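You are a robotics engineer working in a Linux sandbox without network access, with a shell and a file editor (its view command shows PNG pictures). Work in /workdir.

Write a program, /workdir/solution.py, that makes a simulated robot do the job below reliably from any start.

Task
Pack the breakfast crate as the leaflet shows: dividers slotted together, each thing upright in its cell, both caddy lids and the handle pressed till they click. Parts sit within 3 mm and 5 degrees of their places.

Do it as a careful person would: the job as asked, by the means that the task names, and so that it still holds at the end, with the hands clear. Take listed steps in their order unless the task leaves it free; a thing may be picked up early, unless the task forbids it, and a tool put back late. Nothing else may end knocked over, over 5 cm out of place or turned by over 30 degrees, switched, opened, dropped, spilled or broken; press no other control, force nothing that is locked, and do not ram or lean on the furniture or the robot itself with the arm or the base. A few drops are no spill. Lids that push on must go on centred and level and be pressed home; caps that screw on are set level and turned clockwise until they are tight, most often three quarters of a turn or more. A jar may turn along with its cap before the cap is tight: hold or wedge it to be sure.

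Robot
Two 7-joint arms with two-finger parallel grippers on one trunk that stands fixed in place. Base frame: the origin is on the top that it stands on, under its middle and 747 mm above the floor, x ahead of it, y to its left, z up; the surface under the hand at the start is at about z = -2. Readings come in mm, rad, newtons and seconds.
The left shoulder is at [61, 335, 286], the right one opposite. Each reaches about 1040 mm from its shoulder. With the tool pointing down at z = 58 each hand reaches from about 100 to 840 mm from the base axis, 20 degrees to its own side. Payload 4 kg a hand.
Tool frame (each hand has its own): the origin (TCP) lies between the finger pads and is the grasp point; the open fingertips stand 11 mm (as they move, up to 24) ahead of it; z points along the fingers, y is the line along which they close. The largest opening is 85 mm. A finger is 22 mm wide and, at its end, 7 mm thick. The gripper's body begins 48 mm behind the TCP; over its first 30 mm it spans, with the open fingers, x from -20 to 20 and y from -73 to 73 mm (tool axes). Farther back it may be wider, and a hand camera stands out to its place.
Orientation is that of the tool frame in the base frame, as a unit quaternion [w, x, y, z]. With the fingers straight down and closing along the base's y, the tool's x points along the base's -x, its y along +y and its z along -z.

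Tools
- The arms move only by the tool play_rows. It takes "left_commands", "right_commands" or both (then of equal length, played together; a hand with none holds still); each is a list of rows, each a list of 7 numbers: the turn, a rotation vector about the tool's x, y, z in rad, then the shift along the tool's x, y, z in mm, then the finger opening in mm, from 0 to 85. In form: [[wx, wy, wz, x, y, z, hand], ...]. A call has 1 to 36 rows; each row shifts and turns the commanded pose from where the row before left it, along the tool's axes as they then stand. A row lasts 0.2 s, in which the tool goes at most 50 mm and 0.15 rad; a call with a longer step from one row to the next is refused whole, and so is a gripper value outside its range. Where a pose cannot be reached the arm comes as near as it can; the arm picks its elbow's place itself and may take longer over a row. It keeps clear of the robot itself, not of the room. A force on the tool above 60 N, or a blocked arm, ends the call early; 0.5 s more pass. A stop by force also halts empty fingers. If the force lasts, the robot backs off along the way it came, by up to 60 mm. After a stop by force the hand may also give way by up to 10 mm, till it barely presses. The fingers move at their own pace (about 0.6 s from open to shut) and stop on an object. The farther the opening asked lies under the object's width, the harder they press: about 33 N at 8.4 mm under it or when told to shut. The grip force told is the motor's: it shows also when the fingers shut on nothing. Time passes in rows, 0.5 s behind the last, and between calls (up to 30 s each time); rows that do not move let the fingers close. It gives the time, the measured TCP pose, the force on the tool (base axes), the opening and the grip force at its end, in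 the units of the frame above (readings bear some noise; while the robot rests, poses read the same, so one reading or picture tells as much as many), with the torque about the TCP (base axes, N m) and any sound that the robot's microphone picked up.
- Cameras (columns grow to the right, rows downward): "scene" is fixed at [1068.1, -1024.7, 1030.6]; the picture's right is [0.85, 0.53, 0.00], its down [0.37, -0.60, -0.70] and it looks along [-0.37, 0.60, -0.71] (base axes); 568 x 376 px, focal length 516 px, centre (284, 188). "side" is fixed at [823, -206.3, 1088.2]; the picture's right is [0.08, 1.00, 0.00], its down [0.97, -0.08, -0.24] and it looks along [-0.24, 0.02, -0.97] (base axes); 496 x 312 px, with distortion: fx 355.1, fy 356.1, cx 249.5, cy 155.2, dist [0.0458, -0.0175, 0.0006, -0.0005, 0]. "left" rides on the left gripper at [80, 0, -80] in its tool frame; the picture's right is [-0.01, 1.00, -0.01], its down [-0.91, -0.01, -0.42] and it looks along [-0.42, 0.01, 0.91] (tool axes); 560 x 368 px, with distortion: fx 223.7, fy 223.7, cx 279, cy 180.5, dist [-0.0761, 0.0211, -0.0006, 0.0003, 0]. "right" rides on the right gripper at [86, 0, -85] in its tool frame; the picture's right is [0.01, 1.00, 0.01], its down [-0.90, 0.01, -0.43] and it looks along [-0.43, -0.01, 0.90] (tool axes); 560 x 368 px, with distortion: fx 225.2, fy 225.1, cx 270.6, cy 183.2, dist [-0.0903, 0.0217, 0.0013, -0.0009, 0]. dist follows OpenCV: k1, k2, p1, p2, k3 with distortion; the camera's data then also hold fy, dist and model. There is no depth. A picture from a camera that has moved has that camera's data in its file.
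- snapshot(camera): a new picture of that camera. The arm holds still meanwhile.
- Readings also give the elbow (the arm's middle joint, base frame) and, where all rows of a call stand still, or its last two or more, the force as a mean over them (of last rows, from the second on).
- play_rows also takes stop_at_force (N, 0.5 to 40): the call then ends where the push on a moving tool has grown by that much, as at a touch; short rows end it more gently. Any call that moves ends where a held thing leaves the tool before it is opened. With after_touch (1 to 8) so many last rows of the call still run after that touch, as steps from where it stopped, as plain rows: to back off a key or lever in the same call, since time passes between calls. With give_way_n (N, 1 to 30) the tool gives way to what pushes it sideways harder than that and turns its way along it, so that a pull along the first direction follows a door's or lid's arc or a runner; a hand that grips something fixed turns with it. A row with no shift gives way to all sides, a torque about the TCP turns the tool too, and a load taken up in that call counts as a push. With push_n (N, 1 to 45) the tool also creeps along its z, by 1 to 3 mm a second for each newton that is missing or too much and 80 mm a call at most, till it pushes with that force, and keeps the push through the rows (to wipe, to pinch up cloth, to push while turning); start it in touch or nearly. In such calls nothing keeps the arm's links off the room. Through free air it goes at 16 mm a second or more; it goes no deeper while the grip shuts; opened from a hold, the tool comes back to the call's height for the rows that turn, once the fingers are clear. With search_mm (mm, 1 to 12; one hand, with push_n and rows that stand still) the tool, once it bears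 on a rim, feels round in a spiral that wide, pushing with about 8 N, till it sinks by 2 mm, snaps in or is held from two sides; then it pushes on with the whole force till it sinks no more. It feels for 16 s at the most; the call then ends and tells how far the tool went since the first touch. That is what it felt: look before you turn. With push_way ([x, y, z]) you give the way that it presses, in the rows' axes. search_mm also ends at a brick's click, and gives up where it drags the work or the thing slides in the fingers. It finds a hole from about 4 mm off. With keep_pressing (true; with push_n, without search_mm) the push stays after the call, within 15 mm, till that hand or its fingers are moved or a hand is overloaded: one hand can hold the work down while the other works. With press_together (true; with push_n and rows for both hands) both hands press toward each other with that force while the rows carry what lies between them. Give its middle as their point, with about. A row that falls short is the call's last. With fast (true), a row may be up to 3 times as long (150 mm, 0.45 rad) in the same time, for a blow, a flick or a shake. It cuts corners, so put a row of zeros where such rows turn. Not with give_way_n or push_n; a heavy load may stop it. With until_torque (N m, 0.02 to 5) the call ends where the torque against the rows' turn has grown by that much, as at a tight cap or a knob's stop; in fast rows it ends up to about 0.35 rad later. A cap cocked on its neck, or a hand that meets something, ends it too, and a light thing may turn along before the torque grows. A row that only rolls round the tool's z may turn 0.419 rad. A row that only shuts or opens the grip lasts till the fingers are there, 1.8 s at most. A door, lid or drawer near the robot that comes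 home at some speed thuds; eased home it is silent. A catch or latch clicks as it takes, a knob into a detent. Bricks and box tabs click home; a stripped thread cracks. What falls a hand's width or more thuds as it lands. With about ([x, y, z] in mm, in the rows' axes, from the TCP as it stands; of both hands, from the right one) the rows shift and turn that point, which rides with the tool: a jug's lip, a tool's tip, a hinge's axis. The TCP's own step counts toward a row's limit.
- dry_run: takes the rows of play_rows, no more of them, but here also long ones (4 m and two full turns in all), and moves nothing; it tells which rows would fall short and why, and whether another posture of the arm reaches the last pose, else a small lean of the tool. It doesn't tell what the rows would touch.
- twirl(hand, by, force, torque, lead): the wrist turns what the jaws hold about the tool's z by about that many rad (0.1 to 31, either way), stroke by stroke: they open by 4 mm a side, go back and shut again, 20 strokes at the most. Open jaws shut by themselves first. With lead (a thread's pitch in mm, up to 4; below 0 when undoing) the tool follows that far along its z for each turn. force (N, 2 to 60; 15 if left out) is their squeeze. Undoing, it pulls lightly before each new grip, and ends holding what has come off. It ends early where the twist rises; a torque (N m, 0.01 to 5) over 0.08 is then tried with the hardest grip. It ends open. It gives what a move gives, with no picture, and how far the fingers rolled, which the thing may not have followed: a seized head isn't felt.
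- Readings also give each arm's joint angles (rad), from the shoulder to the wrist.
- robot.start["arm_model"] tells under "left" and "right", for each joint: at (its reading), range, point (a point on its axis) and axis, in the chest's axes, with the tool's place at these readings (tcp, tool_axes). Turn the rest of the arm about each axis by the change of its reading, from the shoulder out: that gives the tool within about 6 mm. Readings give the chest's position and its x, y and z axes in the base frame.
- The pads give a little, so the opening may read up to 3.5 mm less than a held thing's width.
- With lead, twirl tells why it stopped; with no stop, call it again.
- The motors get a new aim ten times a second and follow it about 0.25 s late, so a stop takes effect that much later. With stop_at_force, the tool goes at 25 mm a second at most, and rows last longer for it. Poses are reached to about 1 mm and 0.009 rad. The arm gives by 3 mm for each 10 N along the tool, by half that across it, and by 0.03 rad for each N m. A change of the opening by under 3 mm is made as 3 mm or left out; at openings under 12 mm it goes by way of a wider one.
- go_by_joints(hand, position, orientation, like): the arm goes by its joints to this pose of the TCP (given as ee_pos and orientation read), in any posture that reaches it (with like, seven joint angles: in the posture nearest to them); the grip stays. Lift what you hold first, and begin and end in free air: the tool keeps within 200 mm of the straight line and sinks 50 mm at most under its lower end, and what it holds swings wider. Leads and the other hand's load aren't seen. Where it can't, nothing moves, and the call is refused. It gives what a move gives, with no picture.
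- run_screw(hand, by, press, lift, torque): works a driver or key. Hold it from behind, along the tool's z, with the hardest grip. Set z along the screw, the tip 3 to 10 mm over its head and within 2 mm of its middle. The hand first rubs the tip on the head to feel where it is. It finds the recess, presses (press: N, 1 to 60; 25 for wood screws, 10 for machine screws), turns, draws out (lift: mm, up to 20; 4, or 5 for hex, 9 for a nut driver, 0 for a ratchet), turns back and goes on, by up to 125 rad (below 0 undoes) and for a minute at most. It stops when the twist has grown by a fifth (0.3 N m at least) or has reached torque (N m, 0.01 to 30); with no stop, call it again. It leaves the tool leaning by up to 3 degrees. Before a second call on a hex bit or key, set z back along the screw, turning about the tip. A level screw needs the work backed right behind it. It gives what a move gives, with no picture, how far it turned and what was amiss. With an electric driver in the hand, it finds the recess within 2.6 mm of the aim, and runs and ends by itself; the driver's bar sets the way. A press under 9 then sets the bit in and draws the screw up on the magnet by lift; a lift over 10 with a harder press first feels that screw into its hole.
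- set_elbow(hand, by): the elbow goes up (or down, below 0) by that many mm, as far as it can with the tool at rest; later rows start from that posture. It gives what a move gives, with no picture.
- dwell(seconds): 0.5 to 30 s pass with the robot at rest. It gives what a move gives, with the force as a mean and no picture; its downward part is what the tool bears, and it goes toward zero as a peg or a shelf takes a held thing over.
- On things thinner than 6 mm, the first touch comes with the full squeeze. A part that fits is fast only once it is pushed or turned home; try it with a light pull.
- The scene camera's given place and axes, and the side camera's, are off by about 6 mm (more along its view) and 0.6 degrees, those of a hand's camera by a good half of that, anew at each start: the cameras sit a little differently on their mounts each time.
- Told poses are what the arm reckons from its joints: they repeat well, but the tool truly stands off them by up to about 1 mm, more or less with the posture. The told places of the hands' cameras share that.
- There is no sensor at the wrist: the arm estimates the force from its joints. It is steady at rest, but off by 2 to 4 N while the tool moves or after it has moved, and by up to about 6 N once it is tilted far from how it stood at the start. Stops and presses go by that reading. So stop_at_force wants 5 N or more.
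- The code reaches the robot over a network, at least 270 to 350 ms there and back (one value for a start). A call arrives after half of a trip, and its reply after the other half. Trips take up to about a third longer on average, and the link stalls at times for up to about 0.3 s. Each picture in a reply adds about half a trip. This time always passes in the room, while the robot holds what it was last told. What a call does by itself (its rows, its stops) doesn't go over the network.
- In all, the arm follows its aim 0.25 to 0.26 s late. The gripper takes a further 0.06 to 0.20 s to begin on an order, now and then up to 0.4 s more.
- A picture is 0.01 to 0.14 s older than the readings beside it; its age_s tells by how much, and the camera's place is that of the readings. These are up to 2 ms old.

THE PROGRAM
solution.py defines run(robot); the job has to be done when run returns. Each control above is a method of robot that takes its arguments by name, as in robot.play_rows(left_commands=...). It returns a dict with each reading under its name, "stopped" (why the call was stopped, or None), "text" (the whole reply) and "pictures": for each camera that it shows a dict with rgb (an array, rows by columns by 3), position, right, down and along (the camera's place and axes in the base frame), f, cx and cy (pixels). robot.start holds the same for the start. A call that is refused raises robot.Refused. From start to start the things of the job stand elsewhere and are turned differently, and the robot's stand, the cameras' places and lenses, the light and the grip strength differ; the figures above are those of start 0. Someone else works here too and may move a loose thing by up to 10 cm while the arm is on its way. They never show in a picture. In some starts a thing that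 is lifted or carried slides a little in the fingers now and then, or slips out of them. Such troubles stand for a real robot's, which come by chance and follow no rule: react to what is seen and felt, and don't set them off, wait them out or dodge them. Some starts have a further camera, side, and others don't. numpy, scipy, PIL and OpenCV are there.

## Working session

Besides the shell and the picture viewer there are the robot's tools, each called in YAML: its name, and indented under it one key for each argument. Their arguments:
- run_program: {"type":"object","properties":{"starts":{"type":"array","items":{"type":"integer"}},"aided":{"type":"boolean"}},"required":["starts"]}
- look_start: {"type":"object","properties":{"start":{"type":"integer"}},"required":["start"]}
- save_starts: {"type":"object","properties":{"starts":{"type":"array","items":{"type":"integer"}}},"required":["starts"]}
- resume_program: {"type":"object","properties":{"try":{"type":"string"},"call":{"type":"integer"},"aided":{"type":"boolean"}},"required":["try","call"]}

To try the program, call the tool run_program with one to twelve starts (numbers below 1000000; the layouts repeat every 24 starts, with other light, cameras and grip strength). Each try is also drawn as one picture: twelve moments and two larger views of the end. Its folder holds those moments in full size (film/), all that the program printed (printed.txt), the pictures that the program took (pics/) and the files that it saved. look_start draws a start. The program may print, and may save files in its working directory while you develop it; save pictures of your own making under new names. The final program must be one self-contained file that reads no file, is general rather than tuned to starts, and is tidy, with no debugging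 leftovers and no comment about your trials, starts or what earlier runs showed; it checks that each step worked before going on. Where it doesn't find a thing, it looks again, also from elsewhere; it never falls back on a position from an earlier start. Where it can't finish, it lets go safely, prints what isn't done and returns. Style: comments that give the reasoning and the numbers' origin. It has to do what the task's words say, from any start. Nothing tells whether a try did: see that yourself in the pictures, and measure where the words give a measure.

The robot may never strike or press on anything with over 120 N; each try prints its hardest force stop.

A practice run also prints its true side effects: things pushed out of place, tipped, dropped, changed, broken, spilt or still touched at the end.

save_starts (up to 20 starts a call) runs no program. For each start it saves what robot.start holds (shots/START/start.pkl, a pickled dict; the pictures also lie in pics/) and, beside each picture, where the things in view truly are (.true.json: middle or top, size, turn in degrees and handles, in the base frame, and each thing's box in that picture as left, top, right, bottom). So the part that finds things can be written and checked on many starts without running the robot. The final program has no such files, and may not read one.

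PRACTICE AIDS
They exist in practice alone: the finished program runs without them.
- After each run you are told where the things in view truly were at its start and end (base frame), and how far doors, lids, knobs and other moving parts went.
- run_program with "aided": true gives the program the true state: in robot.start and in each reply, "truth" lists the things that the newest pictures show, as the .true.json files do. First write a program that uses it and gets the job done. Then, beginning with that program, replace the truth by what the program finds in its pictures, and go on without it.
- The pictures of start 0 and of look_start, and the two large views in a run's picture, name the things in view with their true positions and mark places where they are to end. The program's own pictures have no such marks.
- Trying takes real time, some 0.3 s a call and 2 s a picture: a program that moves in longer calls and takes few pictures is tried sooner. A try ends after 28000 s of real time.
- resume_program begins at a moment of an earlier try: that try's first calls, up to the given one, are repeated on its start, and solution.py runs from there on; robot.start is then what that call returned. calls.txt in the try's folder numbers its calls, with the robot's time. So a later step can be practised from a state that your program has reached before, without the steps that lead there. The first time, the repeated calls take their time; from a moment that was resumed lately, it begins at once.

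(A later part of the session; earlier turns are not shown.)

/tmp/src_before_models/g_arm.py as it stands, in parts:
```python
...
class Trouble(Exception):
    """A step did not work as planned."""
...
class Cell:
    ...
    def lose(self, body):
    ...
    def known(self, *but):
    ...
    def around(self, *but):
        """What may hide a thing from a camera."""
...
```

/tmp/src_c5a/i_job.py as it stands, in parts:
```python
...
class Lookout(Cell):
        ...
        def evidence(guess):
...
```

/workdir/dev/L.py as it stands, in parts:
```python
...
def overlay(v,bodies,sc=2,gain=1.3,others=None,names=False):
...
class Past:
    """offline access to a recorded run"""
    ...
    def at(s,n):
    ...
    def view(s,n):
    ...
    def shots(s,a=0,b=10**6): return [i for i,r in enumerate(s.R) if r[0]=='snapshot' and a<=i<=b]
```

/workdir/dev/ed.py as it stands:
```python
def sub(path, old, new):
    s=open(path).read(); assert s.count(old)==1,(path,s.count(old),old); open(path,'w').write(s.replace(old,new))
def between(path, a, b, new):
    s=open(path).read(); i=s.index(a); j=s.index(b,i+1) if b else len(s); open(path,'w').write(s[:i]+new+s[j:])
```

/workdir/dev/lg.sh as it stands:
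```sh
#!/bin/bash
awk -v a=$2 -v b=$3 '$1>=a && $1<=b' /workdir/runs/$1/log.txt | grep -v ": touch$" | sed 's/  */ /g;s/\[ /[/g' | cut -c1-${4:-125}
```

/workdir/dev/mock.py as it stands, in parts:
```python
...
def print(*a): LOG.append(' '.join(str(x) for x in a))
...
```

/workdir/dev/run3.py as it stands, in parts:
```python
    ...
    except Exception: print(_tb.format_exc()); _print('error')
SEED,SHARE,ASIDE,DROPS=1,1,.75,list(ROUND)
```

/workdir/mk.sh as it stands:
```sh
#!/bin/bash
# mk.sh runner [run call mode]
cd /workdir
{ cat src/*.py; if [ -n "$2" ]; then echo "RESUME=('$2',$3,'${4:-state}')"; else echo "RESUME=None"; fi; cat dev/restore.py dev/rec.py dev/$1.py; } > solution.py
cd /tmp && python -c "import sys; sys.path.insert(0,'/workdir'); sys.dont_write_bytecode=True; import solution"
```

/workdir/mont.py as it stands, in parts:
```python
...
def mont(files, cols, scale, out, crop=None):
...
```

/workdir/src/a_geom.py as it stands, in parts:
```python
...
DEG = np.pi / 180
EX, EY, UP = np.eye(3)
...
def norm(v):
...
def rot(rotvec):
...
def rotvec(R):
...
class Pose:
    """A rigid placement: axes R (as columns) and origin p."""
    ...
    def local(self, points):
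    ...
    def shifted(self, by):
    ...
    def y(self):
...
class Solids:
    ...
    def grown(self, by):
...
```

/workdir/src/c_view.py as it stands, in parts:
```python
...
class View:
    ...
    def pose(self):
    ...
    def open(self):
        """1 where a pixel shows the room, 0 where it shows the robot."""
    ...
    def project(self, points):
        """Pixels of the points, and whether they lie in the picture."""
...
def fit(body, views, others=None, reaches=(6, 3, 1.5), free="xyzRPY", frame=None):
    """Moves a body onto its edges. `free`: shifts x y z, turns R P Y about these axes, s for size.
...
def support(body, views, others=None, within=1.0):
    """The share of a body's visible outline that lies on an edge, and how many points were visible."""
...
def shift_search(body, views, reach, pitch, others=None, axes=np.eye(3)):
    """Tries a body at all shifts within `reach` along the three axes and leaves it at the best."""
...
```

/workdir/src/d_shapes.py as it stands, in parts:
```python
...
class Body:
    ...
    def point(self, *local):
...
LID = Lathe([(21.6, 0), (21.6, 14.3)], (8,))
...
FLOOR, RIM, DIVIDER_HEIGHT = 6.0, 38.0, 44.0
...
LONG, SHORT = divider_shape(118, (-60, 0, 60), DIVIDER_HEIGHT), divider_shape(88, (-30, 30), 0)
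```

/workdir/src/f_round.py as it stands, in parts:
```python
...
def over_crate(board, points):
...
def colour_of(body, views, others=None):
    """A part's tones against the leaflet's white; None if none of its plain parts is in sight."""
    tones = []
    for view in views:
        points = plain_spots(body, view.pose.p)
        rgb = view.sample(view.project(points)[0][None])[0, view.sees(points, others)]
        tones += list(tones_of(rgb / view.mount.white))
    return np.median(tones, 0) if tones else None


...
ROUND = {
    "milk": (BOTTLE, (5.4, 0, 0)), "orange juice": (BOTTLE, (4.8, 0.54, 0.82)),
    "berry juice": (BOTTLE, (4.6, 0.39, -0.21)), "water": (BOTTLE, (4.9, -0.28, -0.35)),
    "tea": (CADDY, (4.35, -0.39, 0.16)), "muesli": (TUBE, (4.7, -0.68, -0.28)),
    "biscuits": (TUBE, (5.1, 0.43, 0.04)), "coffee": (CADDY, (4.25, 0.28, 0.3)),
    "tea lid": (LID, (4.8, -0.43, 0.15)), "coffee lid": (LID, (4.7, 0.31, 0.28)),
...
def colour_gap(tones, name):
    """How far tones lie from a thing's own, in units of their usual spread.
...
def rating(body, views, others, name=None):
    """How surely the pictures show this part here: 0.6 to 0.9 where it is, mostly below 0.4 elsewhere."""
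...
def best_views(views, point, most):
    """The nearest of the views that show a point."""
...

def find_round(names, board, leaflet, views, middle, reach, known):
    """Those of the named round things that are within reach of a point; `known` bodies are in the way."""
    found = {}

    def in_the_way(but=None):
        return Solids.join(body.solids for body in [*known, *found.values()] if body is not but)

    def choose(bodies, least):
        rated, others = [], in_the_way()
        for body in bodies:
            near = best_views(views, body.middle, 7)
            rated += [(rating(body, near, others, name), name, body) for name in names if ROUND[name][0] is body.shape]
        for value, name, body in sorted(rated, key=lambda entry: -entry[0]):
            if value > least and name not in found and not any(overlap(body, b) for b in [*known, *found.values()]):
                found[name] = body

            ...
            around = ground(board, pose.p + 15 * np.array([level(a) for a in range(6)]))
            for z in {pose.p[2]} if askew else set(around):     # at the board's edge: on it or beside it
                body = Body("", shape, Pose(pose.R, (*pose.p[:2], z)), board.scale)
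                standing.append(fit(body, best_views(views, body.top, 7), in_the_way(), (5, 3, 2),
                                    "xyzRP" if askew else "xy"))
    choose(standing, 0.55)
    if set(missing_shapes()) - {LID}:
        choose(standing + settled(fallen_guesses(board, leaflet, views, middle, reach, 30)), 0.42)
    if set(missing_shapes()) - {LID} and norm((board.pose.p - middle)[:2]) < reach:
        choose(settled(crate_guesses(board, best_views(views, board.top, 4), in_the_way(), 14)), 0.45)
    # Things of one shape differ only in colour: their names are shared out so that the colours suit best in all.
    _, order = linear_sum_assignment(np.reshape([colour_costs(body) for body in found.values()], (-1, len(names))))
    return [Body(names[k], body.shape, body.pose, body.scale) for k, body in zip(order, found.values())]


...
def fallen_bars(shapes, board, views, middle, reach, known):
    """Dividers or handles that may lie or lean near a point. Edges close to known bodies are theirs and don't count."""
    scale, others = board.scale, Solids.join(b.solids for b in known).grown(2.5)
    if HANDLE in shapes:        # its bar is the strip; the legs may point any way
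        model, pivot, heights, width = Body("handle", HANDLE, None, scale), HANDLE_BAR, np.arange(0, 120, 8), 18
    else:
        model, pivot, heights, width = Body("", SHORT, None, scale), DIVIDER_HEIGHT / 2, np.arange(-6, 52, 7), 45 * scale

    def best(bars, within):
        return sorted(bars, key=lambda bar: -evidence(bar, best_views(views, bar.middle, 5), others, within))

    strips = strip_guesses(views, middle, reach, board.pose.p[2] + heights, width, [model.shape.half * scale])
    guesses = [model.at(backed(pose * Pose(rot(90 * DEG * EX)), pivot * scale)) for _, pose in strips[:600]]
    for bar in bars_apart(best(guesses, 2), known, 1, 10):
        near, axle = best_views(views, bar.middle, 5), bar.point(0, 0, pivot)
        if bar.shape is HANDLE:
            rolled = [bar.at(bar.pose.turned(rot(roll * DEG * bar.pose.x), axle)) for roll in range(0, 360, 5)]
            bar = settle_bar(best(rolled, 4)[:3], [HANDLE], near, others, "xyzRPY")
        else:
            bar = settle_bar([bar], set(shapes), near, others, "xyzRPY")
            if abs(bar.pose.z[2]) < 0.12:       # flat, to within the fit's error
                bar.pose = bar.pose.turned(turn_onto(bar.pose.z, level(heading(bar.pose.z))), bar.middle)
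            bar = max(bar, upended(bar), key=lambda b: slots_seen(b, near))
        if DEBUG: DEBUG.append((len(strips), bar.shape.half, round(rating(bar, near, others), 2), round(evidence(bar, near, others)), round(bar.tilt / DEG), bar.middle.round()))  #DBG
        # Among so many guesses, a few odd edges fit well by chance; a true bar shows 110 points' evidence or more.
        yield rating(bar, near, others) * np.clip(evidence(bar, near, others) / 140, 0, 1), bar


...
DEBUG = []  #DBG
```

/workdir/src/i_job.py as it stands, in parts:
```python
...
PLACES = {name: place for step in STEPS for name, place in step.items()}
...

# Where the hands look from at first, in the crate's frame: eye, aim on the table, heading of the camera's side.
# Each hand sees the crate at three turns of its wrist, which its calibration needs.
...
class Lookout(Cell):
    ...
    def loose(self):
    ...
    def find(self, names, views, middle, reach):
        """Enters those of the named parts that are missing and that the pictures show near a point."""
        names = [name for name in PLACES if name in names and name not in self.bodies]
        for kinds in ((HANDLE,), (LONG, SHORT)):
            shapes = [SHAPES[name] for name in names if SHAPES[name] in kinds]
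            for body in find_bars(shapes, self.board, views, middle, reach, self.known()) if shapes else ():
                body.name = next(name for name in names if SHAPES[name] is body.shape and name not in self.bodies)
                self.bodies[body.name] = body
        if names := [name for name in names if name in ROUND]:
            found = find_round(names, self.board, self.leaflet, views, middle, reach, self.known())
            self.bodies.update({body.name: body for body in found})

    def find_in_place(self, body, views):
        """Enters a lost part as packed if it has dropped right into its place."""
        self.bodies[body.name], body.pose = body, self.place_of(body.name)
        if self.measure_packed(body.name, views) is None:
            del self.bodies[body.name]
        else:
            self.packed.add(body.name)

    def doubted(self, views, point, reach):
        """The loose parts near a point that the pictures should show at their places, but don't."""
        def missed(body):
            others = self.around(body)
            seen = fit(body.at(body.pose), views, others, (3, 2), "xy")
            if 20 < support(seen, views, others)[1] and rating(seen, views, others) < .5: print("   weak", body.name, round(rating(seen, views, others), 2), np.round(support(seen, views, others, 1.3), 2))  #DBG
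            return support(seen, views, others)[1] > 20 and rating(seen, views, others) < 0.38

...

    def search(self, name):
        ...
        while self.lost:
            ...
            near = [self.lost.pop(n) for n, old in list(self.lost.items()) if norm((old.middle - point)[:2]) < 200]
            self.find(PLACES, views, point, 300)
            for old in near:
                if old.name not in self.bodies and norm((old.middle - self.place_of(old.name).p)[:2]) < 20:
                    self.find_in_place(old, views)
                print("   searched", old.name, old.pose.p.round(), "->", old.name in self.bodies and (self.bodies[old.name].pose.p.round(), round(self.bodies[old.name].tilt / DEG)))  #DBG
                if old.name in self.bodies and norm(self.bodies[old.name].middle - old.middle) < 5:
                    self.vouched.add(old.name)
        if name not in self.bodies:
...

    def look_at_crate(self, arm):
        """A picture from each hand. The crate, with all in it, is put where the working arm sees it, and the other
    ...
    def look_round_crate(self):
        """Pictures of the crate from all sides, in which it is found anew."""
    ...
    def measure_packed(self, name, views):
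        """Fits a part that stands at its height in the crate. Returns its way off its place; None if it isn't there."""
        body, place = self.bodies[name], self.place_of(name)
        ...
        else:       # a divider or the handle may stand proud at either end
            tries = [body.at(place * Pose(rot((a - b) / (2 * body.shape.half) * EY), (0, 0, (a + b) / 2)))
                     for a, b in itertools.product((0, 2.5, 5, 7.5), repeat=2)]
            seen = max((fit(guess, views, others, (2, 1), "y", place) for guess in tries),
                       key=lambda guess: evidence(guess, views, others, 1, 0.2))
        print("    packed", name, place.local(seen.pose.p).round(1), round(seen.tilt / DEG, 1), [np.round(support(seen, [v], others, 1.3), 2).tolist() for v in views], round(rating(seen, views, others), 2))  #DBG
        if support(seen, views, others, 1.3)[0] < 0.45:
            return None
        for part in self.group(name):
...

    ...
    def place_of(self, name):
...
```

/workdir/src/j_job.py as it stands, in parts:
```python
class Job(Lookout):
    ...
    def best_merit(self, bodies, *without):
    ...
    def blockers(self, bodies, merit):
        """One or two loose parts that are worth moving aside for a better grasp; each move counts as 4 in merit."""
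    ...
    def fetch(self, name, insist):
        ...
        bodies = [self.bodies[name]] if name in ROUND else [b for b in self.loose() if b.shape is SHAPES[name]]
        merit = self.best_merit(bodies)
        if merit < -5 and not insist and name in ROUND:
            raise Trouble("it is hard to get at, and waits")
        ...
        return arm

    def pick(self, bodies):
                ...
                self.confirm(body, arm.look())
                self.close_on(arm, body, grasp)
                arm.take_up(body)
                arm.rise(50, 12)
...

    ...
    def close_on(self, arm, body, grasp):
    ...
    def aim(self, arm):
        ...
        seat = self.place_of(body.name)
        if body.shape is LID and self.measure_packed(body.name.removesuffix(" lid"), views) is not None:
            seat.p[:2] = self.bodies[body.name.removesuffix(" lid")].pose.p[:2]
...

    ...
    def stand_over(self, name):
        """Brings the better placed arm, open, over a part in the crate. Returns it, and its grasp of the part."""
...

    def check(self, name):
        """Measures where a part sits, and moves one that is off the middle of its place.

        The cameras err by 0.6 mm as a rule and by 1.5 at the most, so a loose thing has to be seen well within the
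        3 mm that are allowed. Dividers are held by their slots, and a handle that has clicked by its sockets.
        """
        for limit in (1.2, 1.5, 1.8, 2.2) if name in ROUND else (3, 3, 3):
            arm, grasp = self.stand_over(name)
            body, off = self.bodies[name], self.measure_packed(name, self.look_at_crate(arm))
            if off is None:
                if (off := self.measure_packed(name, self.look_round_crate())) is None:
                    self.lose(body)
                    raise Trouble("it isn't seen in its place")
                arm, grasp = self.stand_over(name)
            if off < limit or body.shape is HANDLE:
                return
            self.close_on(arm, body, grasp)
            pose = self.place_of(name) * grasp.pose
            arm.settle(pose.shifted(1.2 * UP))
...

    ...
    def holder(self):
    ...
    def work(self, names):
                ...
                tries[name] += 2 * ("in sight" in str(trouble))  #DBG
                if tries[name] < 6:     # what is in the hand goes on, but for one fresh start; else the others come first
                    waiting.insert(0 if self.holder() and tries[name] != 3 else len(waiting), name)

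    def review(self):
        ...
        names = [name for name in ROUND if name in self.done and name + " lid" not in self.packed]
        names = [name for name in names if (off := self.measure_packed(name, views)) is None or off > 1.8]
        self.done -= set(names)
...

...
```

```bash
cd /workdir/dev; OMP_NUM_THREADS=1 python - <<'E'
from L import *
P=Past('021_start131'); ims=[]
for a,b in ((682,695),(714,728),(796,812)):
    for n in P.shots(a,b):
        j=P.at(n); v=P.view(n); im=overlay(v,[],1.5,1.3)
        c=np.clip(v.project(j.crate.point(30,-20,60))[0]*1.5,(160,140),v.size*1.5-(160,140)).astype(int); ims.append(im[c[1]-140:c[1]+140,c[0]-160:c[0]+160].copy())
mont(ims,4,1,'/workdir/v/a.png')
E
./lg.sh 021_start131 812 925 150 | grep -v "#" | head -50
```

```text
812 weak coffee 0.3 [0.34 260. ]
812 searched salt [522. 24. 111.] -> (array([521., 39., 101.]), 0)
812 searched coffee [569. -49. 42.] -> (array([571., -57., 49.]), 63)
812 pick salt left -0.1 room 40.0 58 [0. 0. 71.] [521. 39. 172.] [0. 0. -1.]
815 look [-0.1 0. 0. ] [0.81 88. ] 0.78
819 grip 39.5 40.3 [0.6 -0.2 0.5] [-0.3 -1.2 -0.7]
827 anchor left [0.5 0.7 0. ] [-0. 1.7 0. ] [0.93 0.85]
827 load [0.1 0. 0.3] 0.0 [[0.82, 60.0], [0.77, 51.0]] 0.83
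829 down [-16.7 3.9 45.8] [-0.2 -1.2 1. ]
831 down [-6.6 0.9 48.8] [-1.1 -3.7 0.1]
833 down [-5.2 -0.5 48.3] [-0.2 -1.7 -0.7]
836 anchor left [0.5 1.5 0. ] [-0.2 2.3 0. ] [0.78 0.81]
836 load [20. 0. -23.2] -10.8 [[0.42, 84.0], [0.2, 32.0]] slid -5.53
836 salt: it has turned in the fingers
836 salt 1536.0
842 anchor left [0.3 -0.5 0. ] [-0.4 0.9 0. ] [0.72 0.61]
842 load [-5.8 -0. 0.4] 6.8 [[0.58, 72.0], [0.3, 35.0]] slid 2.18
842 salt: it has turned in the fingers
842 salt 1543.6
848 anchor left [0.6 0.7 0. ] [-0.1 1.5 0. ] [0.75 0.64]
848 load [1.9 -0. -1.2] 3.0 [[0.52, 69.0], [0.31, 41.0]] 0.83
850 down [0.2 -1.1 48.4] [-0.5 -2.7 1. ]
852 down [-0.6 -0.9 48.3] [0.6 -2. 1. ]
854 down [0.8 -0.9 48.5] [0.4 -1.2 -1.8]
857 anchor left [8.1 8. 0. ] [7. 8.2 0. ] [0.52 0.11]
857 load [5.3 0. 28.9] 2.0 [[0.48, 64.0]] slid 4.37
859 down [-1.6 4.3 26.1] [-0.7 -2.6 -0.9]
861 down [-6.4 4.4 21.2] [0. -4.6 -1.5]
863 down [-4.7 6.4 19.2] [0.9 -3.3 0. ]
866 anchor left [-0. 5.8 0. ] [-0.7 7. 0. ] [0.63 0.61]
866 load [16.5 0. -9.9] 9.7 [[0.42, 83.0], [0.14, 35.0]] slid 8.03
866 salt: it has turned in the fingers
866 salt 1582.8
873 anchor left [0.6 1.1 0. ] [-0.3 1. 0. ] [0.69 0.62]
873 load [-15.4 0. -6.9] -29.7 [[0.34, 74.0], [0.26, 57.0]] slid 3.11
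873 salt: it has turned in the fingers
873 salt 1597.7
879 anchor left [-0.1 -0.5 0. ] [-0.6 0.2 0. ] [0.66 0.56]
879 load [11.8 -0. 5.6] 3.5 [[0.39, 80.0], [0.23, 69.0]] slid 1.3
881 down [0. 1.3 51.8] [-0.2 -0.9 -0.3]
883 down [-0.2 -0.8 51.1] [-1.3 0.1 -1. ]
885 down [0. 0.6 51.3] [-3.1 -1. 0.6]
888 anchor left [0. -0.1 0. ] [-0.3 0.8 0. ] [0.7 0.56]
888 load [10. 0. 20.6] 9.6 [[0.56, 78.0], [0.12, 67.0]] slid -1.59
890 down [-1.2 1.7 28.4] [0.3 -1.1 -2.1]
892 down [-1. 1.9 27.1] [3.5 -0.4 -1.2]
894 down [-2.4 5.3 25.4] [0.9 -1.4 1.2]
897 anchor left [-0.3 0.1 0. ] [-0.8 0.6 0. ] [0.77 0.57]
897 load [8. -0. 20.7] 4.0 [[0.47, 74.0], [0.23, 65.0]] slid -16.2
899 down [-1.1 1.8 0.1] [1.6 -0.2 0.6]
```

View /workdir/v/a.png

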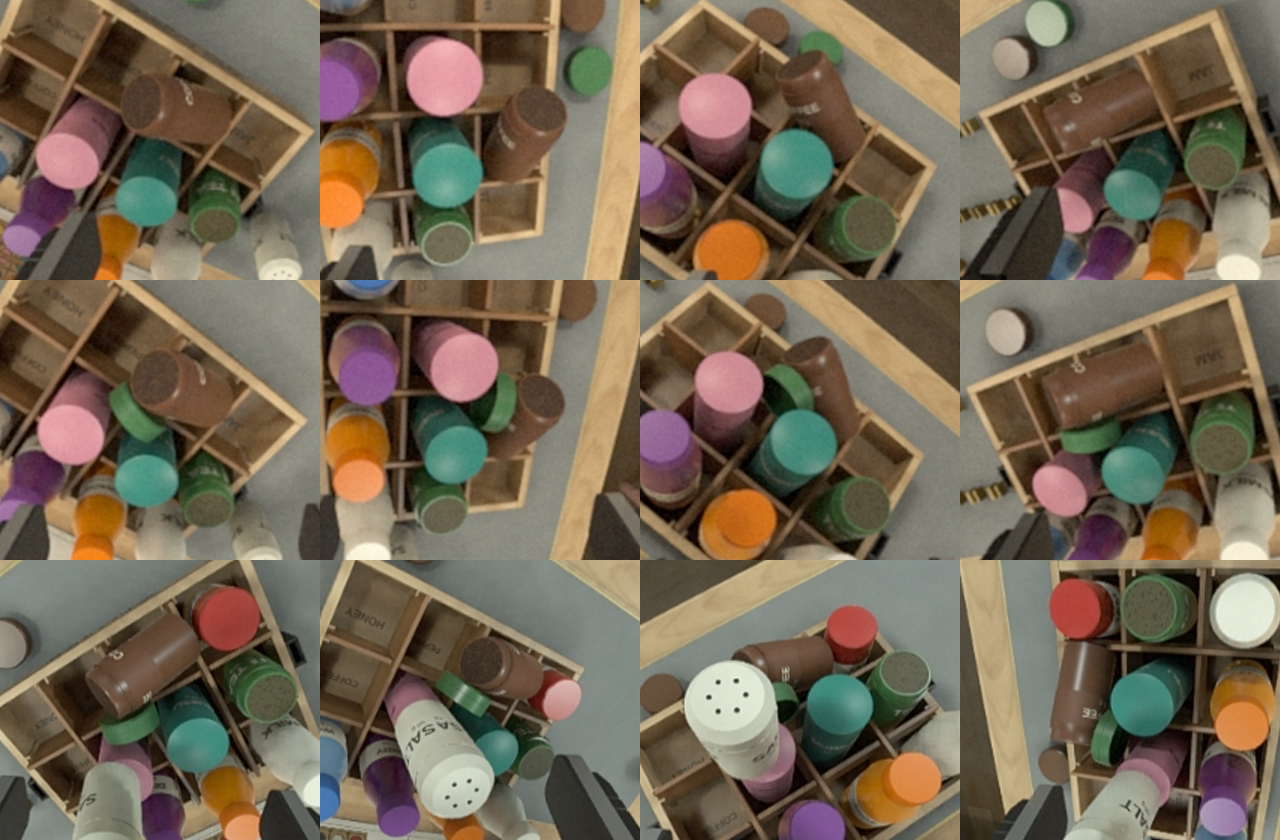

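```bash
cd /workdir && PYTHONPATH=dev python - <<'E'
from ed import *
sub('src/j_job.py','''                if tries[name] < 6:     # what is in the hand goes on, but for one fresh start; else the others come first
                    waiting.insert(0 if self.holder() and tries[name] != 3 else len(waiting), name)''','''                # What is in the hand or has just been lost goes on, but for one fresh start; else the others come first.
                goes_on = (self.holder() or name in self.lost) and tries[name] != 3
                if tries[name] < 6:
                    waiting.insert(0 if goes_on else len(waiting), name)''')
sub('src/j_job.py','''        merit = self.best_merit(bodies)
        if merit < -5''','''        if strays := [body for body in self.loose() if over_crate(self.crate, body.middle)]:
            if not (bodies := [body for body in bodies if body in strays]):
                raise Trouble(f"the {strays[0].name} has to come off the crate first")
        merit = self.best_merit(bodies)
        if merit < -5''')
sub('src/f_round.py','''def find_round(names, board, leaflet, views, middle, reach, known):
    """Those of the named round things that are within reach of a point; `known` bodies are in the way."""''','''def find_round(names, board, leaflet, views, middle, reach, known, crate_too):
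    """Those of the named round things that are within reach of a point; `known` bodies are in the way."""''')
sub('src/f_round.py','''        for body in bodies:
            near = best_views(views, body.middle, 7)
''','''        for body in (body for body in bodies if crate_too or not over_crate(board, body.middle)):
            near = best_views(views, body.middle, 7)
''')
sub('src/f_round.py',"{LID} and norm((board.pose.p - middle)[:2]) < reach:","{LID} and crate_too:")
sub('src/i_job.py',"middle, reach, self.known())\n            self.bodies.update","middle, reach, self.known(), bool(self.packed))\n            self.bodies.update")
sub('dev/run3.py',"SEED,SHARE,ASIDE,DROPS=1,1,.75,list(ROUND)","SEED,SHARE,ASIDE,DROPS=1,1,.35,[n for n in PLACES if 'divider' in n]")
E
grep -n "^[0-9]* long divider 1 " runs/019_start13[0-4]/log.txt; ./mk.sh run3 019_start134 60 state
```

```text
runs/019_start130/log.txt:2:62 long divider 1 90.5
runs/019_start131/log.txt:2:62 long divider 1 87.1
runs/019_start132/log.txt:2:60 long divider 1 78.7
runs/019_start132/log.txt:17:93 long divider 1 153.1
runs/019_start133/log.txt:2:60 long divider 1 81.7
runs/019_start134/log.txt:2:60 long divider 1 83.7
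```

```bash
cd /workdir && PYTHONPATH=dev python - <<'E'
from ed import *
between('src/j_job.py','        if strays := [','        while in_the_way:','''        strays = [body for body in self.loose() if over_crate(self.crate, body.middle)]     # these can't wait
        bodies = [body for body in bodies if body in strays] or bodies
        merit = self.best_merit(bodies)
        if merit < -5 and name in ROUND and not (insist or strays):
            raise Trouble("it is hard to get at, and waits")
        in_the_way = [body for body in strays if body not in bodies] or self.blockers(bodies, merit)
''')
E
./mk.sh run3 019_start134 60 state
```

```text
(no output)
```

resume_program:
  try: "runs/019_start134"
  call: 60

```text
start 134: the program ran to its end; ended at 1223 s after 647 calls; force stops 0; side effects: none; picture: runs/022_start134/film.png
truly, at the start (base frame, mm): long divider middle [520.0, 310.0, 26.0], turned 7.0 degrees; long divider middle [508.0, 358.0, 26.0], turned 7.0 degrees; short divider middle [525.0, 223.0, 26.0], turned 7.0 degrees; short divider middle [521.0, 256.0, 26.0], turned 7.0 degrees; short divider middle [523.0, 280.0, 26.0], turned 9.0 degrees; milk bottle middle [454.0, -235.0, 60.0], turned -61.0 degrees; orange juice bottle middle [663.0, -304.0, 60.0], turned 167.0 degrees; berry juice bottle middle [562.0, -148.0, 60.0], turned -90.0 degrees; water bottle middle [371.0, -354.0, 17.0], turned 99.0 degrees; tea caddy middle [633.0, -383.0, 34.0], turned 65.0 degrees; muesli tube middle [403.0, -147.0, 41.0], turned -173.0 degrees; biscuit tube middle [717.0, -374.0, 41.0], turned -38.0 degrees; coffee caddy middle [391.0, -64.0, 34.0], turned 105.0 degrees; jam jar middle [611.0, -203.0, 36.0], turned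 -137.0 degrees; salt shaker middle [446.0, -147.0, 40.0], turned 118.0 degrees; pepper shaker middle [550.0, -291.0, 40.0], turned -79.0 degrees
truly, at the end (base frame, mm): long divider middle [453.0, 27.0, 32.0], turned -82.0 degrees; long divider middle [511.0, 32.0, 48.0], turned -83.0 degrees; short divider middle [643.0, 78.0, 18.0], turned -83.0 degrees; short divider middle [473.0, 107.0, 60.0], turned 11.0 degrees; short divider middle [656.0, -138.0, 26.0], turned -83.0 degrees; milk bottle middle [455.0, -235.0, 60.0], turned -61.0 degrees; orange juice bottle middle [664.0, -304.0, 60.0], turned 167.0 degrees; berry juice bottle middle [562.0, -148.0, 60.0], turned -90.0 degrees; water bottle middle [371.0, -354.0, 17.0], turned 99.0 degrees; tea caddy middle [633.0, -383.0, 34.0], turned 65.0 degrees; muesli tube middle [403.0, -147.0, 41.0], turned -173.0 degrees; biscuit tube middle [717.0, -374.0, 41.0], turned -38.0 degrees; coffee caddy middle [379.0, -65.0, 34.0], turned 109.0 degrees; jam jar middle [611.0, -203.0, 36.0], turned -137.0 degrees; salt shaker middle [446.0, -147.0, 40.0], turned 118.0 degrees; pepper shaker middle [550.0, -291.0, 40.0], turned -79.0 degrees
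undone short divider 1
undone short divider 2
undone short divider 3
```

```bash
cd /workdir && cat > dev/dr.sh <<'E'
#!/bin/bash
grep -E "DROP|searched|:" /workdir/runs/$1*/log.txt | grep -v -E "#|on purpose" | sed 's/array//' | cut -c1-140 | uniq | head -${2:-60}
E
chmod +x dev/dr.sh; dev/dr.sh 022
```

```text
73 DROP long divider 1 above [-26.   1.  50.]
89    searched long divider 1 [486.  36.  11.] -> (([486.,  36.,  11.]), 0)
129 long divider 1: it doesn't stay in the middle of its place
164 long divider 1: it doesn't stay in the middle of its place
195 long divider 1: it doesn't stay in the middle of its place
233 long divider 1: it doesn't stay in the middle of its place
265   merit -99 {'handle': -0.4}
294 DROP long divider 2 above [30. -2. 50.]
310    searched long divider 2 [541.  43.  11.] -> (([541.,  43.,  11.]), 0)
348 long divider 2: it doesn't stay in the middle of its place
382 long divider 2: it doesn't stay in the middle of its place
419 long divider 2: it doesn't stay in the middle of its place
440 DROP short divider 1 aside [ -9. -41. 118.]
455    searched short divider 1 [520. -20.  11.] -> False
455    searched tea lid [656.  27.   4.] -> (([ 326., -104.,   -4.]), 1)
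455 short divider 1: not in sight
465    dry right right hand would fall short: row 1, 2, 3 (row 1: joint 7 at its end (1 is at the shoulder); short by 18.0 mm and 0.436 rad;
466    dry right right hand would fall short: row 3, 4, 5, 6, 7 (row 3: joint 7 at its end (1 is at the shoulder); short by 20.0 mm and 0.48
467    dry right right hand would fall short: row 1, 2, 3, 4, 5, 6, 7 (row 1: joint 6, 7 at its end (1 is at the shoulder); short by 39.0 mm
477 DROP short divider 2 aside [ 23.  14. 132.]
491    searched short divider 2 [532.  56. 137.] -> (([538., 104.,  67.]), 104)
546 short divider 2: it doesn't go in
576 short divider 2: it doesn't go in
606 short divider 2: it doesn't go in
638 short divider 2: it doesn't go in
670 short divider 2: it doesn't go in
689 DROP short divider 3 above [ 3. 58. 62.]
707    searched short divider 3 [476.  89.  11.] -> False
707    searched coffee [391. -64.  -4.] -> (([379., -65.,  -4.]), 0)
707 short divider 3: not in sight
```

```bash
cd /workdir/dev; ./lg.sh 022_start134 73 135 150 | grep -v "#" | head -24;  ./lg.sh 022_start134 294 350 150 | grep -v "#" | head -12; cat > crops.py <<'E'
# crops.py run cols a-b ... : crops round the crate
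from L import *
P=Past(sys.argv[1]); ims=[]
for a in sys.argv[3:]:
    for n in P.shots(*map(int,a.split('-'))):
        j=P.at(n); v=P.view(n); im=overlay(v,[],1.2,1.4)
        c=np.clip(v.project(j.crate.point(0,0,30))[0]*1.2,(160,150),v.size*1.2-(161,151)).astype(int); ims.append(im[c[1]-150:c[1]+150,c[0]-160:c[0]+160].copy()); cv2.putText(ims[-1],str(n),(5,20),0,.6,(0,255,255),2)
mont(ims,int(sys.argv[2]),1,'/workdir/v/a.png')
E
OMP_NUM_THREADS=1 python crops.py 022_start134 4 74-89 295-310 441-455
```

```text
73 DROP long divider 1 above [-26. 1. 50.]
74 long divider 1: dropped on purpose
74 long divider 1 114.6
89 packed long divider 1 [-0. 1.6 5. ] 1.2 [[0.46, 108.0], [0.64, 95.0], [0.48, 105.0], [0.52, 108.0]] 0.45
89 searched long divider 1 [486. 36. 11.] -> (array([486., 36., 11.]), 0)
95 anchor left [-0.3 0.2 0. ] [-0.6 -0.1 0. ] [0.9 0.89]
95 packed long divider 1 [0. -0.3 7.5] 0.0 [[0.81, 82.0], [0.52, 82.0]] 0.58
100 grip 3.5 3.9 [-0.7 -0.1 -0.1] [1.4 0. -1.2]
109 anchor left [-0.6 -1.4 0. ] [-1. -1.7 0. ] [0.93 0.88]
109 packed long divider 1 [-0. -0.8 6.2] 0.6 [[0.8, 81.0], [0.56, 82.0]] 0.58
113 grip 3.5 3.9 [0.5 -0.5 0.2] [1.3 -0.6 0.6]
122 anchor left [-0.2 0.7 0. ] [-0.5 0.2 0. ] [0.94 0.9 ]
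122 packed long divider 1 [0. 0. 7.5] 0.0 [[0.81, 82.0], [0.55, 82.0]] 0.57
126 grip 3.5 3.9 [0.1 0.2 -0.5] [0.6 -0.4 0.6]
129 long divider 1: it doesn't stay in the middle of its place
129 long divider 1 211.6
134 anchor left [0.3 0.1 0. ] [-0.4 -0.4 0. ] [0.95 0.89]
134 packed long divider 1 [0. 0.1 5. ] 1.2 [[0.82, 83.0], [0.54, 83.0]] 0.47
294 DROP long divider 2 above [30. -2. 50.]
295 long divider 2: dropped on purpose
295 long divider 2 451.2
310 packed long divider 2 [0. 0.4 6.2] 0.6 [[0.51, 108.0], [0.56, 93.0], [0.52, 104.0], [0.49, 108.0]] 0.45
310 searched long divider 2 [541. 43. 11.] -> (array([541., 43., 11.]), 0)
316 anchor left [-0.2 0.2 0. ] [1. -0.3 0. ] [0.97 0.92]
316 packed long divider 2 [-0. -1.1 3.8] 0.6 [[0.82, 83.0], [0.5, 85.0]] 0.57
320 grip 3.5 3.9 [0.7 -0.3 -1.2] [0.9 -1.2 2. ]
328 anchor left [-0.1 -0.3 0. ] [1.3 -0.5 0. ] [0.97 0.93]
328 packed long divider 2 [0. -0.1 2.5] 1.2 [[0.83, 83.0], [0.47, 80.0]] 0.59
332 grip 3.5 3.9 [-0.4 -0.1 -0.1] [0.1 -0.3 2.1]
340 anchor left [-0.1 0.6 0. ] [1.3 -0.2 0. ] [0.97 0.92]
```

View /workdir/v/a.png

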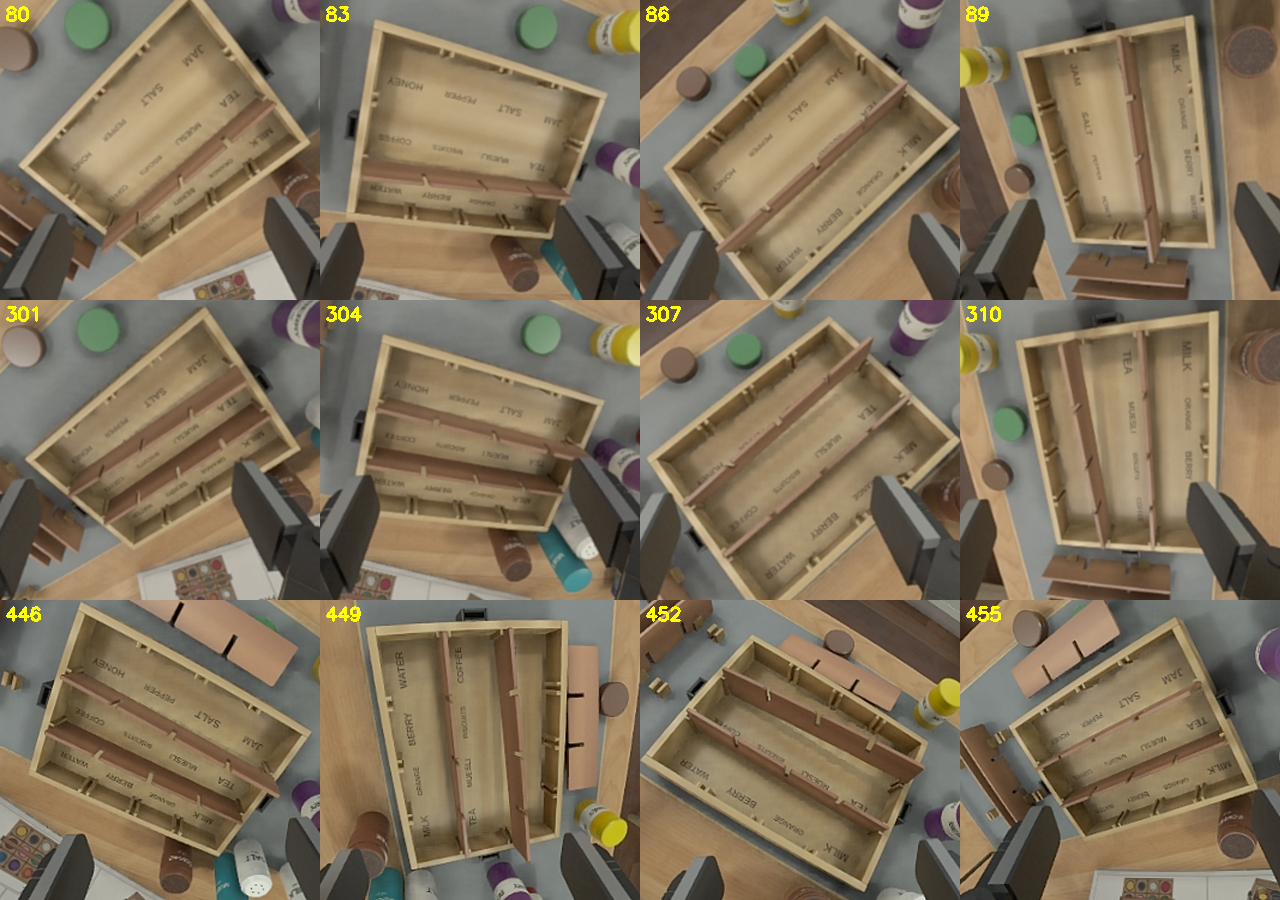

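```bash
cd /workdir && PYTHONPATH=dev python - <<'E'
from ed import *
between('src/i_job.py','    def find_in_place(','    def doubted(','''    def find_at_place(self, body, views):
        """Enters a lost part if it has dropped onto its place. There it may have caught at one end or at both."""
        place, others = self.place_of(body.name), self.around()
        tries = propped(body, place, range(0, 45, 11)) if body.shape.half else [body.at(place.shifted(z * UP)) for z in (0, 5, 10)]
        for guess in tries:
            shift_search(guess, views, (8, 8, 0), 1, others, guess.pose.R)
            fit(guess, views, others, (5, 3, 2, 1.5), frame=Pose(guess.pose.R, guess.middle))
        best = max(tries, key=lambda guess: evidence(guess, views, others))
        print("   at place", body.name, place.local(best.pose.p).round(1), (rotvec(place.R.T @ best.pose.R) / DEG).round(), round(rating(best, views, others), 2))  #DBG
        if rating(best, views, others) > 0.55:
            self.bodies[body.name] = best

''')
sub('src/i_job.py','''            self.find(PLACES, views, point, 300)
            for old in near:
                if old.name not in self.bodies and norm((old.middle - self.place_of(old.name).p)[:2]) < 20:
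                    self.find_in_place(old, views)
''','''            for old in near:
                if norm((old.middle - self.place_of(old.name).p)[:2]) < 20:
                    self.find_at_place(old, views)
            self.find(PLACES, views, point, 300)
            for old in near:
''')
sub('src/i_job.py','''            tries = [body.at(place * Pose(rot((a - b) / (2 * body.shape.half) * EY), (0, 0, (a + b) / 2)))
                     for a, b in itertools.product((0, 2.5, 5, 7.5), repeat=2)]
''','''            tries = propped(body, place, (0, 2.5, 5, 7.5, RIM - FLOOR))
''')
sub('src/i_job.py','''# Where the hands look from at first''','''def propped(bar, place, heights):
    """A divider or the handle over its place, with either end raised by each of the heights."""
    return [bar.at(place * Pose(rot((a - b) / (2 * bar.shape.half) * EY), (0, 0, (a + b) / 2)))
            for a, b in itertools.product(heights, repeat=2)]


# Where the hands look from at first''')
between('src/j_job.py','    def check(self, name):','            self.close_on(arm, body, grasp)\n            pose = self.place_of(name) * grasp.pose','''    def check(self, name):
        """Measures where a part sits, and moves a round thing that is off the middle of its cell.

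        The cameras err by 0.6 mm as a rule and by 1.5 at the most, so it has to be seen well within the 3 mm that are
        allowed. A divider that isn't home is taken out again; a handle that has clicked is held by its sockets.
        """
        body = self.bodies[name]
        amiss = 3 if body.shape in (LONG, SHORT) else np.inf
        for limit in (1.2, 1.5, 1.8, 2.2):
            arm, grasp = self.stand_over(name)
            if (off := self.measure_packed(name, self.look_at_crate(arm))) >= amiss:
                if (off := self.measure_packed(name, self.look_round_crate())) >= amiss:
                    self.lose(body)
                    raise Trouble("it isn't seen in its place")
                arm, grasp = self.stand_over(name)
            if off < limit or name not in ROUND:
                return
''')
sub('src/i_job.py','''        if support(seen, views, others, 1.3)[0] < 0.45:
            return None''','''        if support(seen, views, others, 1.3)[0] < 0.45:
            return np.inf''')
sub('src/i_job.py',"Returns its way off its place; None if it isn't there.","Returns its way off its place: endless if it isn't there.")
sub('src/j_job.py','views) is not None:','views) < np.inf:')
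sub('src/j_job.py','if (off := self.measure_packed(name, views)) is None or off > 1.8]','if self.measure_packed(name, views) > 1.8]')
sub('src/f_round.py','np.arange(0, 120, 8)','np.arange(0, 140, 8)')
E
cd dev; cat > t64.py <<'E'
from L import *
P=Past('022_start134')
for a,b in ((75,89),(296,310)):
    j=P.at(a); V=[P.view(k) for k in P.shots(a,b)]
    for o in j.lost.values(): j.find_at_place(o,V)
    for n in ('short divider 1','short divider 2','handle','tea lid','coffee','jam'): j.find_at_place(j.bodies[n],V)
j=P.at(442); V=[P.view(k) for k in P.shots(442,455)]; DEBUG.append(0)
j.find(PLACES,V,next(iter(j.lost.values())).middle,300)
for d in DEBUG: print(d)
E
OMP_NUM_THREADS=1 python t64.py
```

```text
   at place long divider 1 [ 1.9  0.  17.8] [-0. -6.  0.] 0.71
   at place short divider 1 [-1.7 -4.9 45.4] [ 3. -2.  2.] 0.16
   at place short divider 2 [ 2.  -0.2 -6.3] [ 2. -3. -2.] 0.01
   at place handle [10.7 -1.5 38. ] [ 1.  1. -0.] -0.23
   at place tea lid [-0.1 -8.1 15. ] [-6. -2. -0.] -0.12
   at place coffee [-5.6  8.1 -2.9] [ 2. -3.  0.] 0.01
   at place jam [ 7.5 -9.  -4.5] [-3. -1. -0.] -0.07
   at place long divider 2 [-3.2 -0.5 15.8] [-0.  8.  0.] 0.68
   at place short divider 1 [-3.7 -3.2 13.5] [-1. 10.  1.] -0.01
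   at place short divider 2 [ 4.3 -3.9  0.5] [2. 5. 2.] -0.04
   at place handle [ 6.8  1.4 37.9] [ 2.  1. -0.] 0.28
   at place tea lid [ 2.1 -2.4  9.7] [-10.  -3.   0.] -0.13
   at place coffee [-3.9  7.8 12.6] [ 4. -5.  0.] 0.23
   at place jam [  7.1 -10.9 -11.1] [-4. -2.  0.] -0.04
0
(5985, 88, np.float64(0.44), 96, 90, array([643.,  75.,  16.]))
(5985, 88, np.float64(0.27), 38, 103, array([702., 216.,  -3.]))
(5985, 88, np.float64(0.25), 34, 125, array([691., 214.,  15.]))
(5985, 88, np.float64(-0.01), -9, 62, array([523., 276.,  41.]))
(5985, 88, np.float64(0.24), 39, 83, array([693., 213.,   8.]))
(5985, 88, np.float64(0.43), 93, 90, array([643.,  75.,  17.]))
(5985, 88, np.float64(-0.21), 4, 35, array([387., 273.,  22.]))
(5985, 88, np.float64(0.29), 22, 90, array([444.,  58.,  43.]))
(5985, 88, np.float64(0.66), 53, 35, array([608.,  73.,  27.]))
(5985, 88, np.float64(0.28), 21, 90, array([577.,  16.,  56.]))
```

```bash
cd /workdir/dev; cat > t64.py <<'E'
from L import *
P=Past('022_start134')
j=P.at(442); V=[P.view(k) for k in P.shots(442,455)]
for v,b in list(fallen_bars([SHORT],j.board,V,next(iter(j.lost.values())).middle,300,j.known()))[:9:4]:
    o=j.around().grown(2.5); print(v,b.middle,[np.round(support(b,[w],o,1.3),2) for w in V],colour_of(b,V,o),colour_gap(colour_of(b,V,o),''))
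import re
for f in sorted(glob.glob('../runs/0*/log.txt')):
    for l in open(f):
        m=re.match(r'(\d+) +searched (\w+ divider \d).*\]\), (\d+)\)',l)
        if m and int(m[3])>20 and os.path.exists(f.replace('log.txt','rec.pkl')):
            P=Past(f.split('/')[2]); n=int(m[1]); j=P.at(n); V=[P.view(k) for k in P.shots(0,n)[-4:]]
            if m[2] in j.bodies:
                b=max([b for b in j.bodies.values() if 'divider' in b.name],key=lambda b:b.tilt); o=j.around(b); print(f.split('/')[2],m[3],np.round(support(b,V,o,1.3),2),colour_of(b,V,o),round(colour_gap(colour_of(b,V,o),''),1))
E
OMP_NUM_THREADS=1 python t64.py
```

```text
0.3040459912940456 [642.99  74.91  16.48] [array([ 0.99, 79.  ]), array([ 0.88, 57.  ]), array([ 0.7, 47. ]), array([ 0.51, 82.  ])] [5.15 0.33 0.33] 3.9200970842243983
0.06729620982124447 [693.02 213.     7.6 ] [array([0., 0.]), array([ 0.89, 53.  ]), array([ 0.42, 68.  ]), array([ 0.55, 76.  ])] [5.22 0.27 0.4 ] 4.115205224992
0.2475272957094155 [607.75  73.05  26.83] [array([ 0.63, 61.  ]), array([ 0.8, 19. ]), array([ 0.83, 28.  ]), array([ 0.75, 55.  ])] None 1.5
016_start104 52 [  0.89 341.  ] [4.78 0.25 0.63] 2.7
016_start106 54 [  0.88 411.  ] [4.87 0.32 0.35] 2.8
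016_start106 90 [  0.95 321.  ] [5.02 0.31 0.32] 3.4
016_start106 88 [  0.92 329.  ] [4.93 0.31 0.32] 3.1
016_start109 92 [  0.9 365. ] [4.84 0.31 0.41] 2.6
016_start109 57 [  0.87 309.  ] [4.88 0.31 0.4 ] 2.8
016_start96 92 [  0.86 417.  ] [4.87 0.23 0.33] 2.9
016_start96 95 [  0.95 313.  ] [5.07 0.23 0.34] 3.6
016_start96 95 [  0.94 309.  ] [5.04 0.22 0.33] 3.5
016_start97 63 [  0.87 423.  ] [4.97 0.36 0.39] 3.1
016_start99 112 [  0.94 411.  ] [4.96 0.27 0.24] 3.4
016_start99 91 [  0.93 329.  ] [4.92 0.29 0.28] 3.1
016_start99 89 [  0.92 329.  ] [4.94 0.28 0.29] 3.2
022_start134 104 [  0.88 319.  ] [5.08 0.29 0.3 ] 3.7
```

```bash
cd /workdir && PYTHONPATH=dev python - <<'E'
from ed import *
sub('src/f_round.py','''    return np.median(tones, 0) if tones else None''','''    lit = 0.75 * abs(body.pose.y[2]) * (body.shape in (LONG, SHORT))     # a divider's face is lighter when it looks up
    return np.median(tones, 0) - (lit, 0, 0) if tones else None''')
sub('dev/run3.py',"DROPS=1,1,.35","DROPS=1,1,.2")
E
./mk.sh run3 019_start134 60 state
```

```text
(no output)
```

resume_program:
  try: "runs/019_start134"
  call: 60

```text
start 134: the program ran to its end; ended at 546 s after 267 calls; force stops 0; side effects: none; picture: runs/023_start134/film.png
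truly, at the start (base frame, mm): long divider middle [520.0, 310.0, 26.0], turned 7.0 degrees; long divider middle [508.0, 358.0, 26.0], turned 7.0 degrees; short divider middle [525.0, 223.0, 26.0], turned 7.0 degrees; short divider middle [521.0, 256.0, 26.0], turned 7.0 degrees; short divider middle [523.0, 280.0, 26.0], turned 9.0 degrees; milk bottle middle [454.0, -235.0, 60.0], turned -61.0 degrees; orange juice bottle middle [663.0, -304.0, 60.0], turned 167.0 degrees; berry juice bottle middle [562.0, -148.0, 60.0], turned -90.0 degrees; water bottle middle [371.0, -354.0, 17.0], turned 99.0 degrees; tea caddy middle [633.0, -383.0, 34.0], turned 65.0 degrees; muesli tube middle [403.0, -147.0, 41.0], turned -173.0 degrees; biscuit tube middle [717.0, -374.0, 41.0], turned -38.0 degrees; coffee caddy middle [391.0, -64.0, 34.0], turned 105.0 degrees; jam jar middle [611.0, -203.0, 36.0], turned -137.0 degrees; salt shaker middle [446.0, -147.0, 40.0], turned 118.0 degrees; pepper shaker middle [550.0, -291.0, 40.0], turned -79.0 degrees
truly, at the end (base frame, mm): long divider middle [485.0, 33.0, 32.0], turned -81.0 degrees; long divider middle [544.0, 42.0, 32.0], turned -81.0 degrees; short divider middle [523.0, -21.0, 32.0], turned 9.0 degrees; short divider middle [505.0, 96.0, 32.0], turned 9.0 degrees; short divider middle [609.0, 75.0, 43.0], turned 27.0 degrees; milk bottle middle [454.0, -235.0, 60.0], turned -61.0 degrees; orange juice bottle middle [663.0, -304.0, 60.0], turned 167.0 degrees; berry juice bottle middle [562.0, -148.0, 60.0], turned -90.0 degrees; water bottle middle [371.0, -354.0, 17.0], turned 99.0 degrees; tea caddy middle [633.0, -383.0, 34.0], turned 65.0 degrees; muesli tube middle [403.0, -147.0, 41.0], turned -173.0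 degrees; biscuit tube middle [717.0, -374.0, 41.0], turned -38.0 degrees; coffee caddy middle [391.0, -64.0, 34.0], turned 105.0 degrees; jam jar middle [611.0, -203.0, 36.0], turned -137.0 degrees; salt shaker middle [446.0, -147.0, 40.0], turned 118.0 degrees; pepper shaker middle [550.0, -291.0, 40.0], turned -79.0 degrees
undone short divider 2
```

```bash
cd /workdir && dev/dr.sh 023; grep "at place" runs/023*/log.txt
```

```text
73 DROP long divider 1 above [-27.   2.  48.]
89    searched long divider 1 [489.  38.  53.] -> (([483.,  36.,   5.]), 0)
123   merit -99 {'handle': -0.4}
153 DROP long divider 2 above [29. -2. 48.]
169    searched long divider 2 [541.  38.  53.] -> (([541.,  37.,  26.]), 8)
207 DROP short divider 1 above [ -0. -60.  61.]
222    searched short divider 1 [520. -22.  65.] -> (([521., -22.,  12.]), 0)
261 DROP short divider 2 aside [ 22.  14. 132.]
275    searched short divider 2 [533.  54. 137.] -> False
275    searched coffee lid [685. 103.   5.] -> False
275 short divider 2: not in sight
288 DROP short divider 3 above [ 3. 57. 61.]
304    searched short divider 3 [507.  94.  66.] -> (([504.,  93.,  35.]), 7)
89    at place long divider 1 [-4.1 -0.4  4. ] [0. 2. 1.] 0.47
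169    at place long divider 2 [-2.9  0.5 15.6] [-0.  8. -0.] 0.68
222    at place short divider 1 [ 1.1 -0.7  0.9] [-0. -0. -0.] 0.7
304    at place short divider 3 [-0.7 -2.3 24.1] [ 5. -5. -2.] 0.66
```

```bash
cd /workdir/dev; cat > t64.py <<'E'
from L import *
P=Past('023_start134')
j=P.at(263); V=[P.view(k) for k in P.shots(263,275)]; DEBUG.append(0); t=time.time()
B=list(fallen_bars([SHORT],j.board,V,next(iter(j.lost.values())).middle,300,j.known()))
for d in DEBUG: print(d)
print(time.time()-t)
mont([overlay(v,[max(B,key=lambda p:p[0])[1]],1,1.3) for v in V],2,1,'/workdir/v/a.png')
E
OMP_NUM_THREADS=1 python t64.py
```

```text
0
(3164, 88, np.float64(0.25), 48, 141, array([645., 270.,  26.]))
(3164, 88, np.float64(0.45), 25, 104, array([444.,  55.,  47.]))
(3164, 88, np.float64(0.56), 44, 76, array([690., 252.,   4.]))
(3164, 88, np.float64(0.59), 52, 102, array([683., 270.,   9.]))
(3164, 88, np.float64(0.63), 61, 90, array([455.,  54.,  55.]))
(3164, 88, np.float64(0.56), 43, 90, array([684., 259.,  13.]))
(3164, 88, np.float64(0.55), 40, 76, array([674., 377.,   3.]))
(3164, 88, np.float64(0.45), 9, 90, array([445.,  56.,  37.]))
(3164, 88, np.float64(0.24), 13, 34, array([373., 331.,  16.]))
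(3164, 88, np.float64(0.5), 24, 90, array([447.,  56.,  12.]))
13.282949686050415
```

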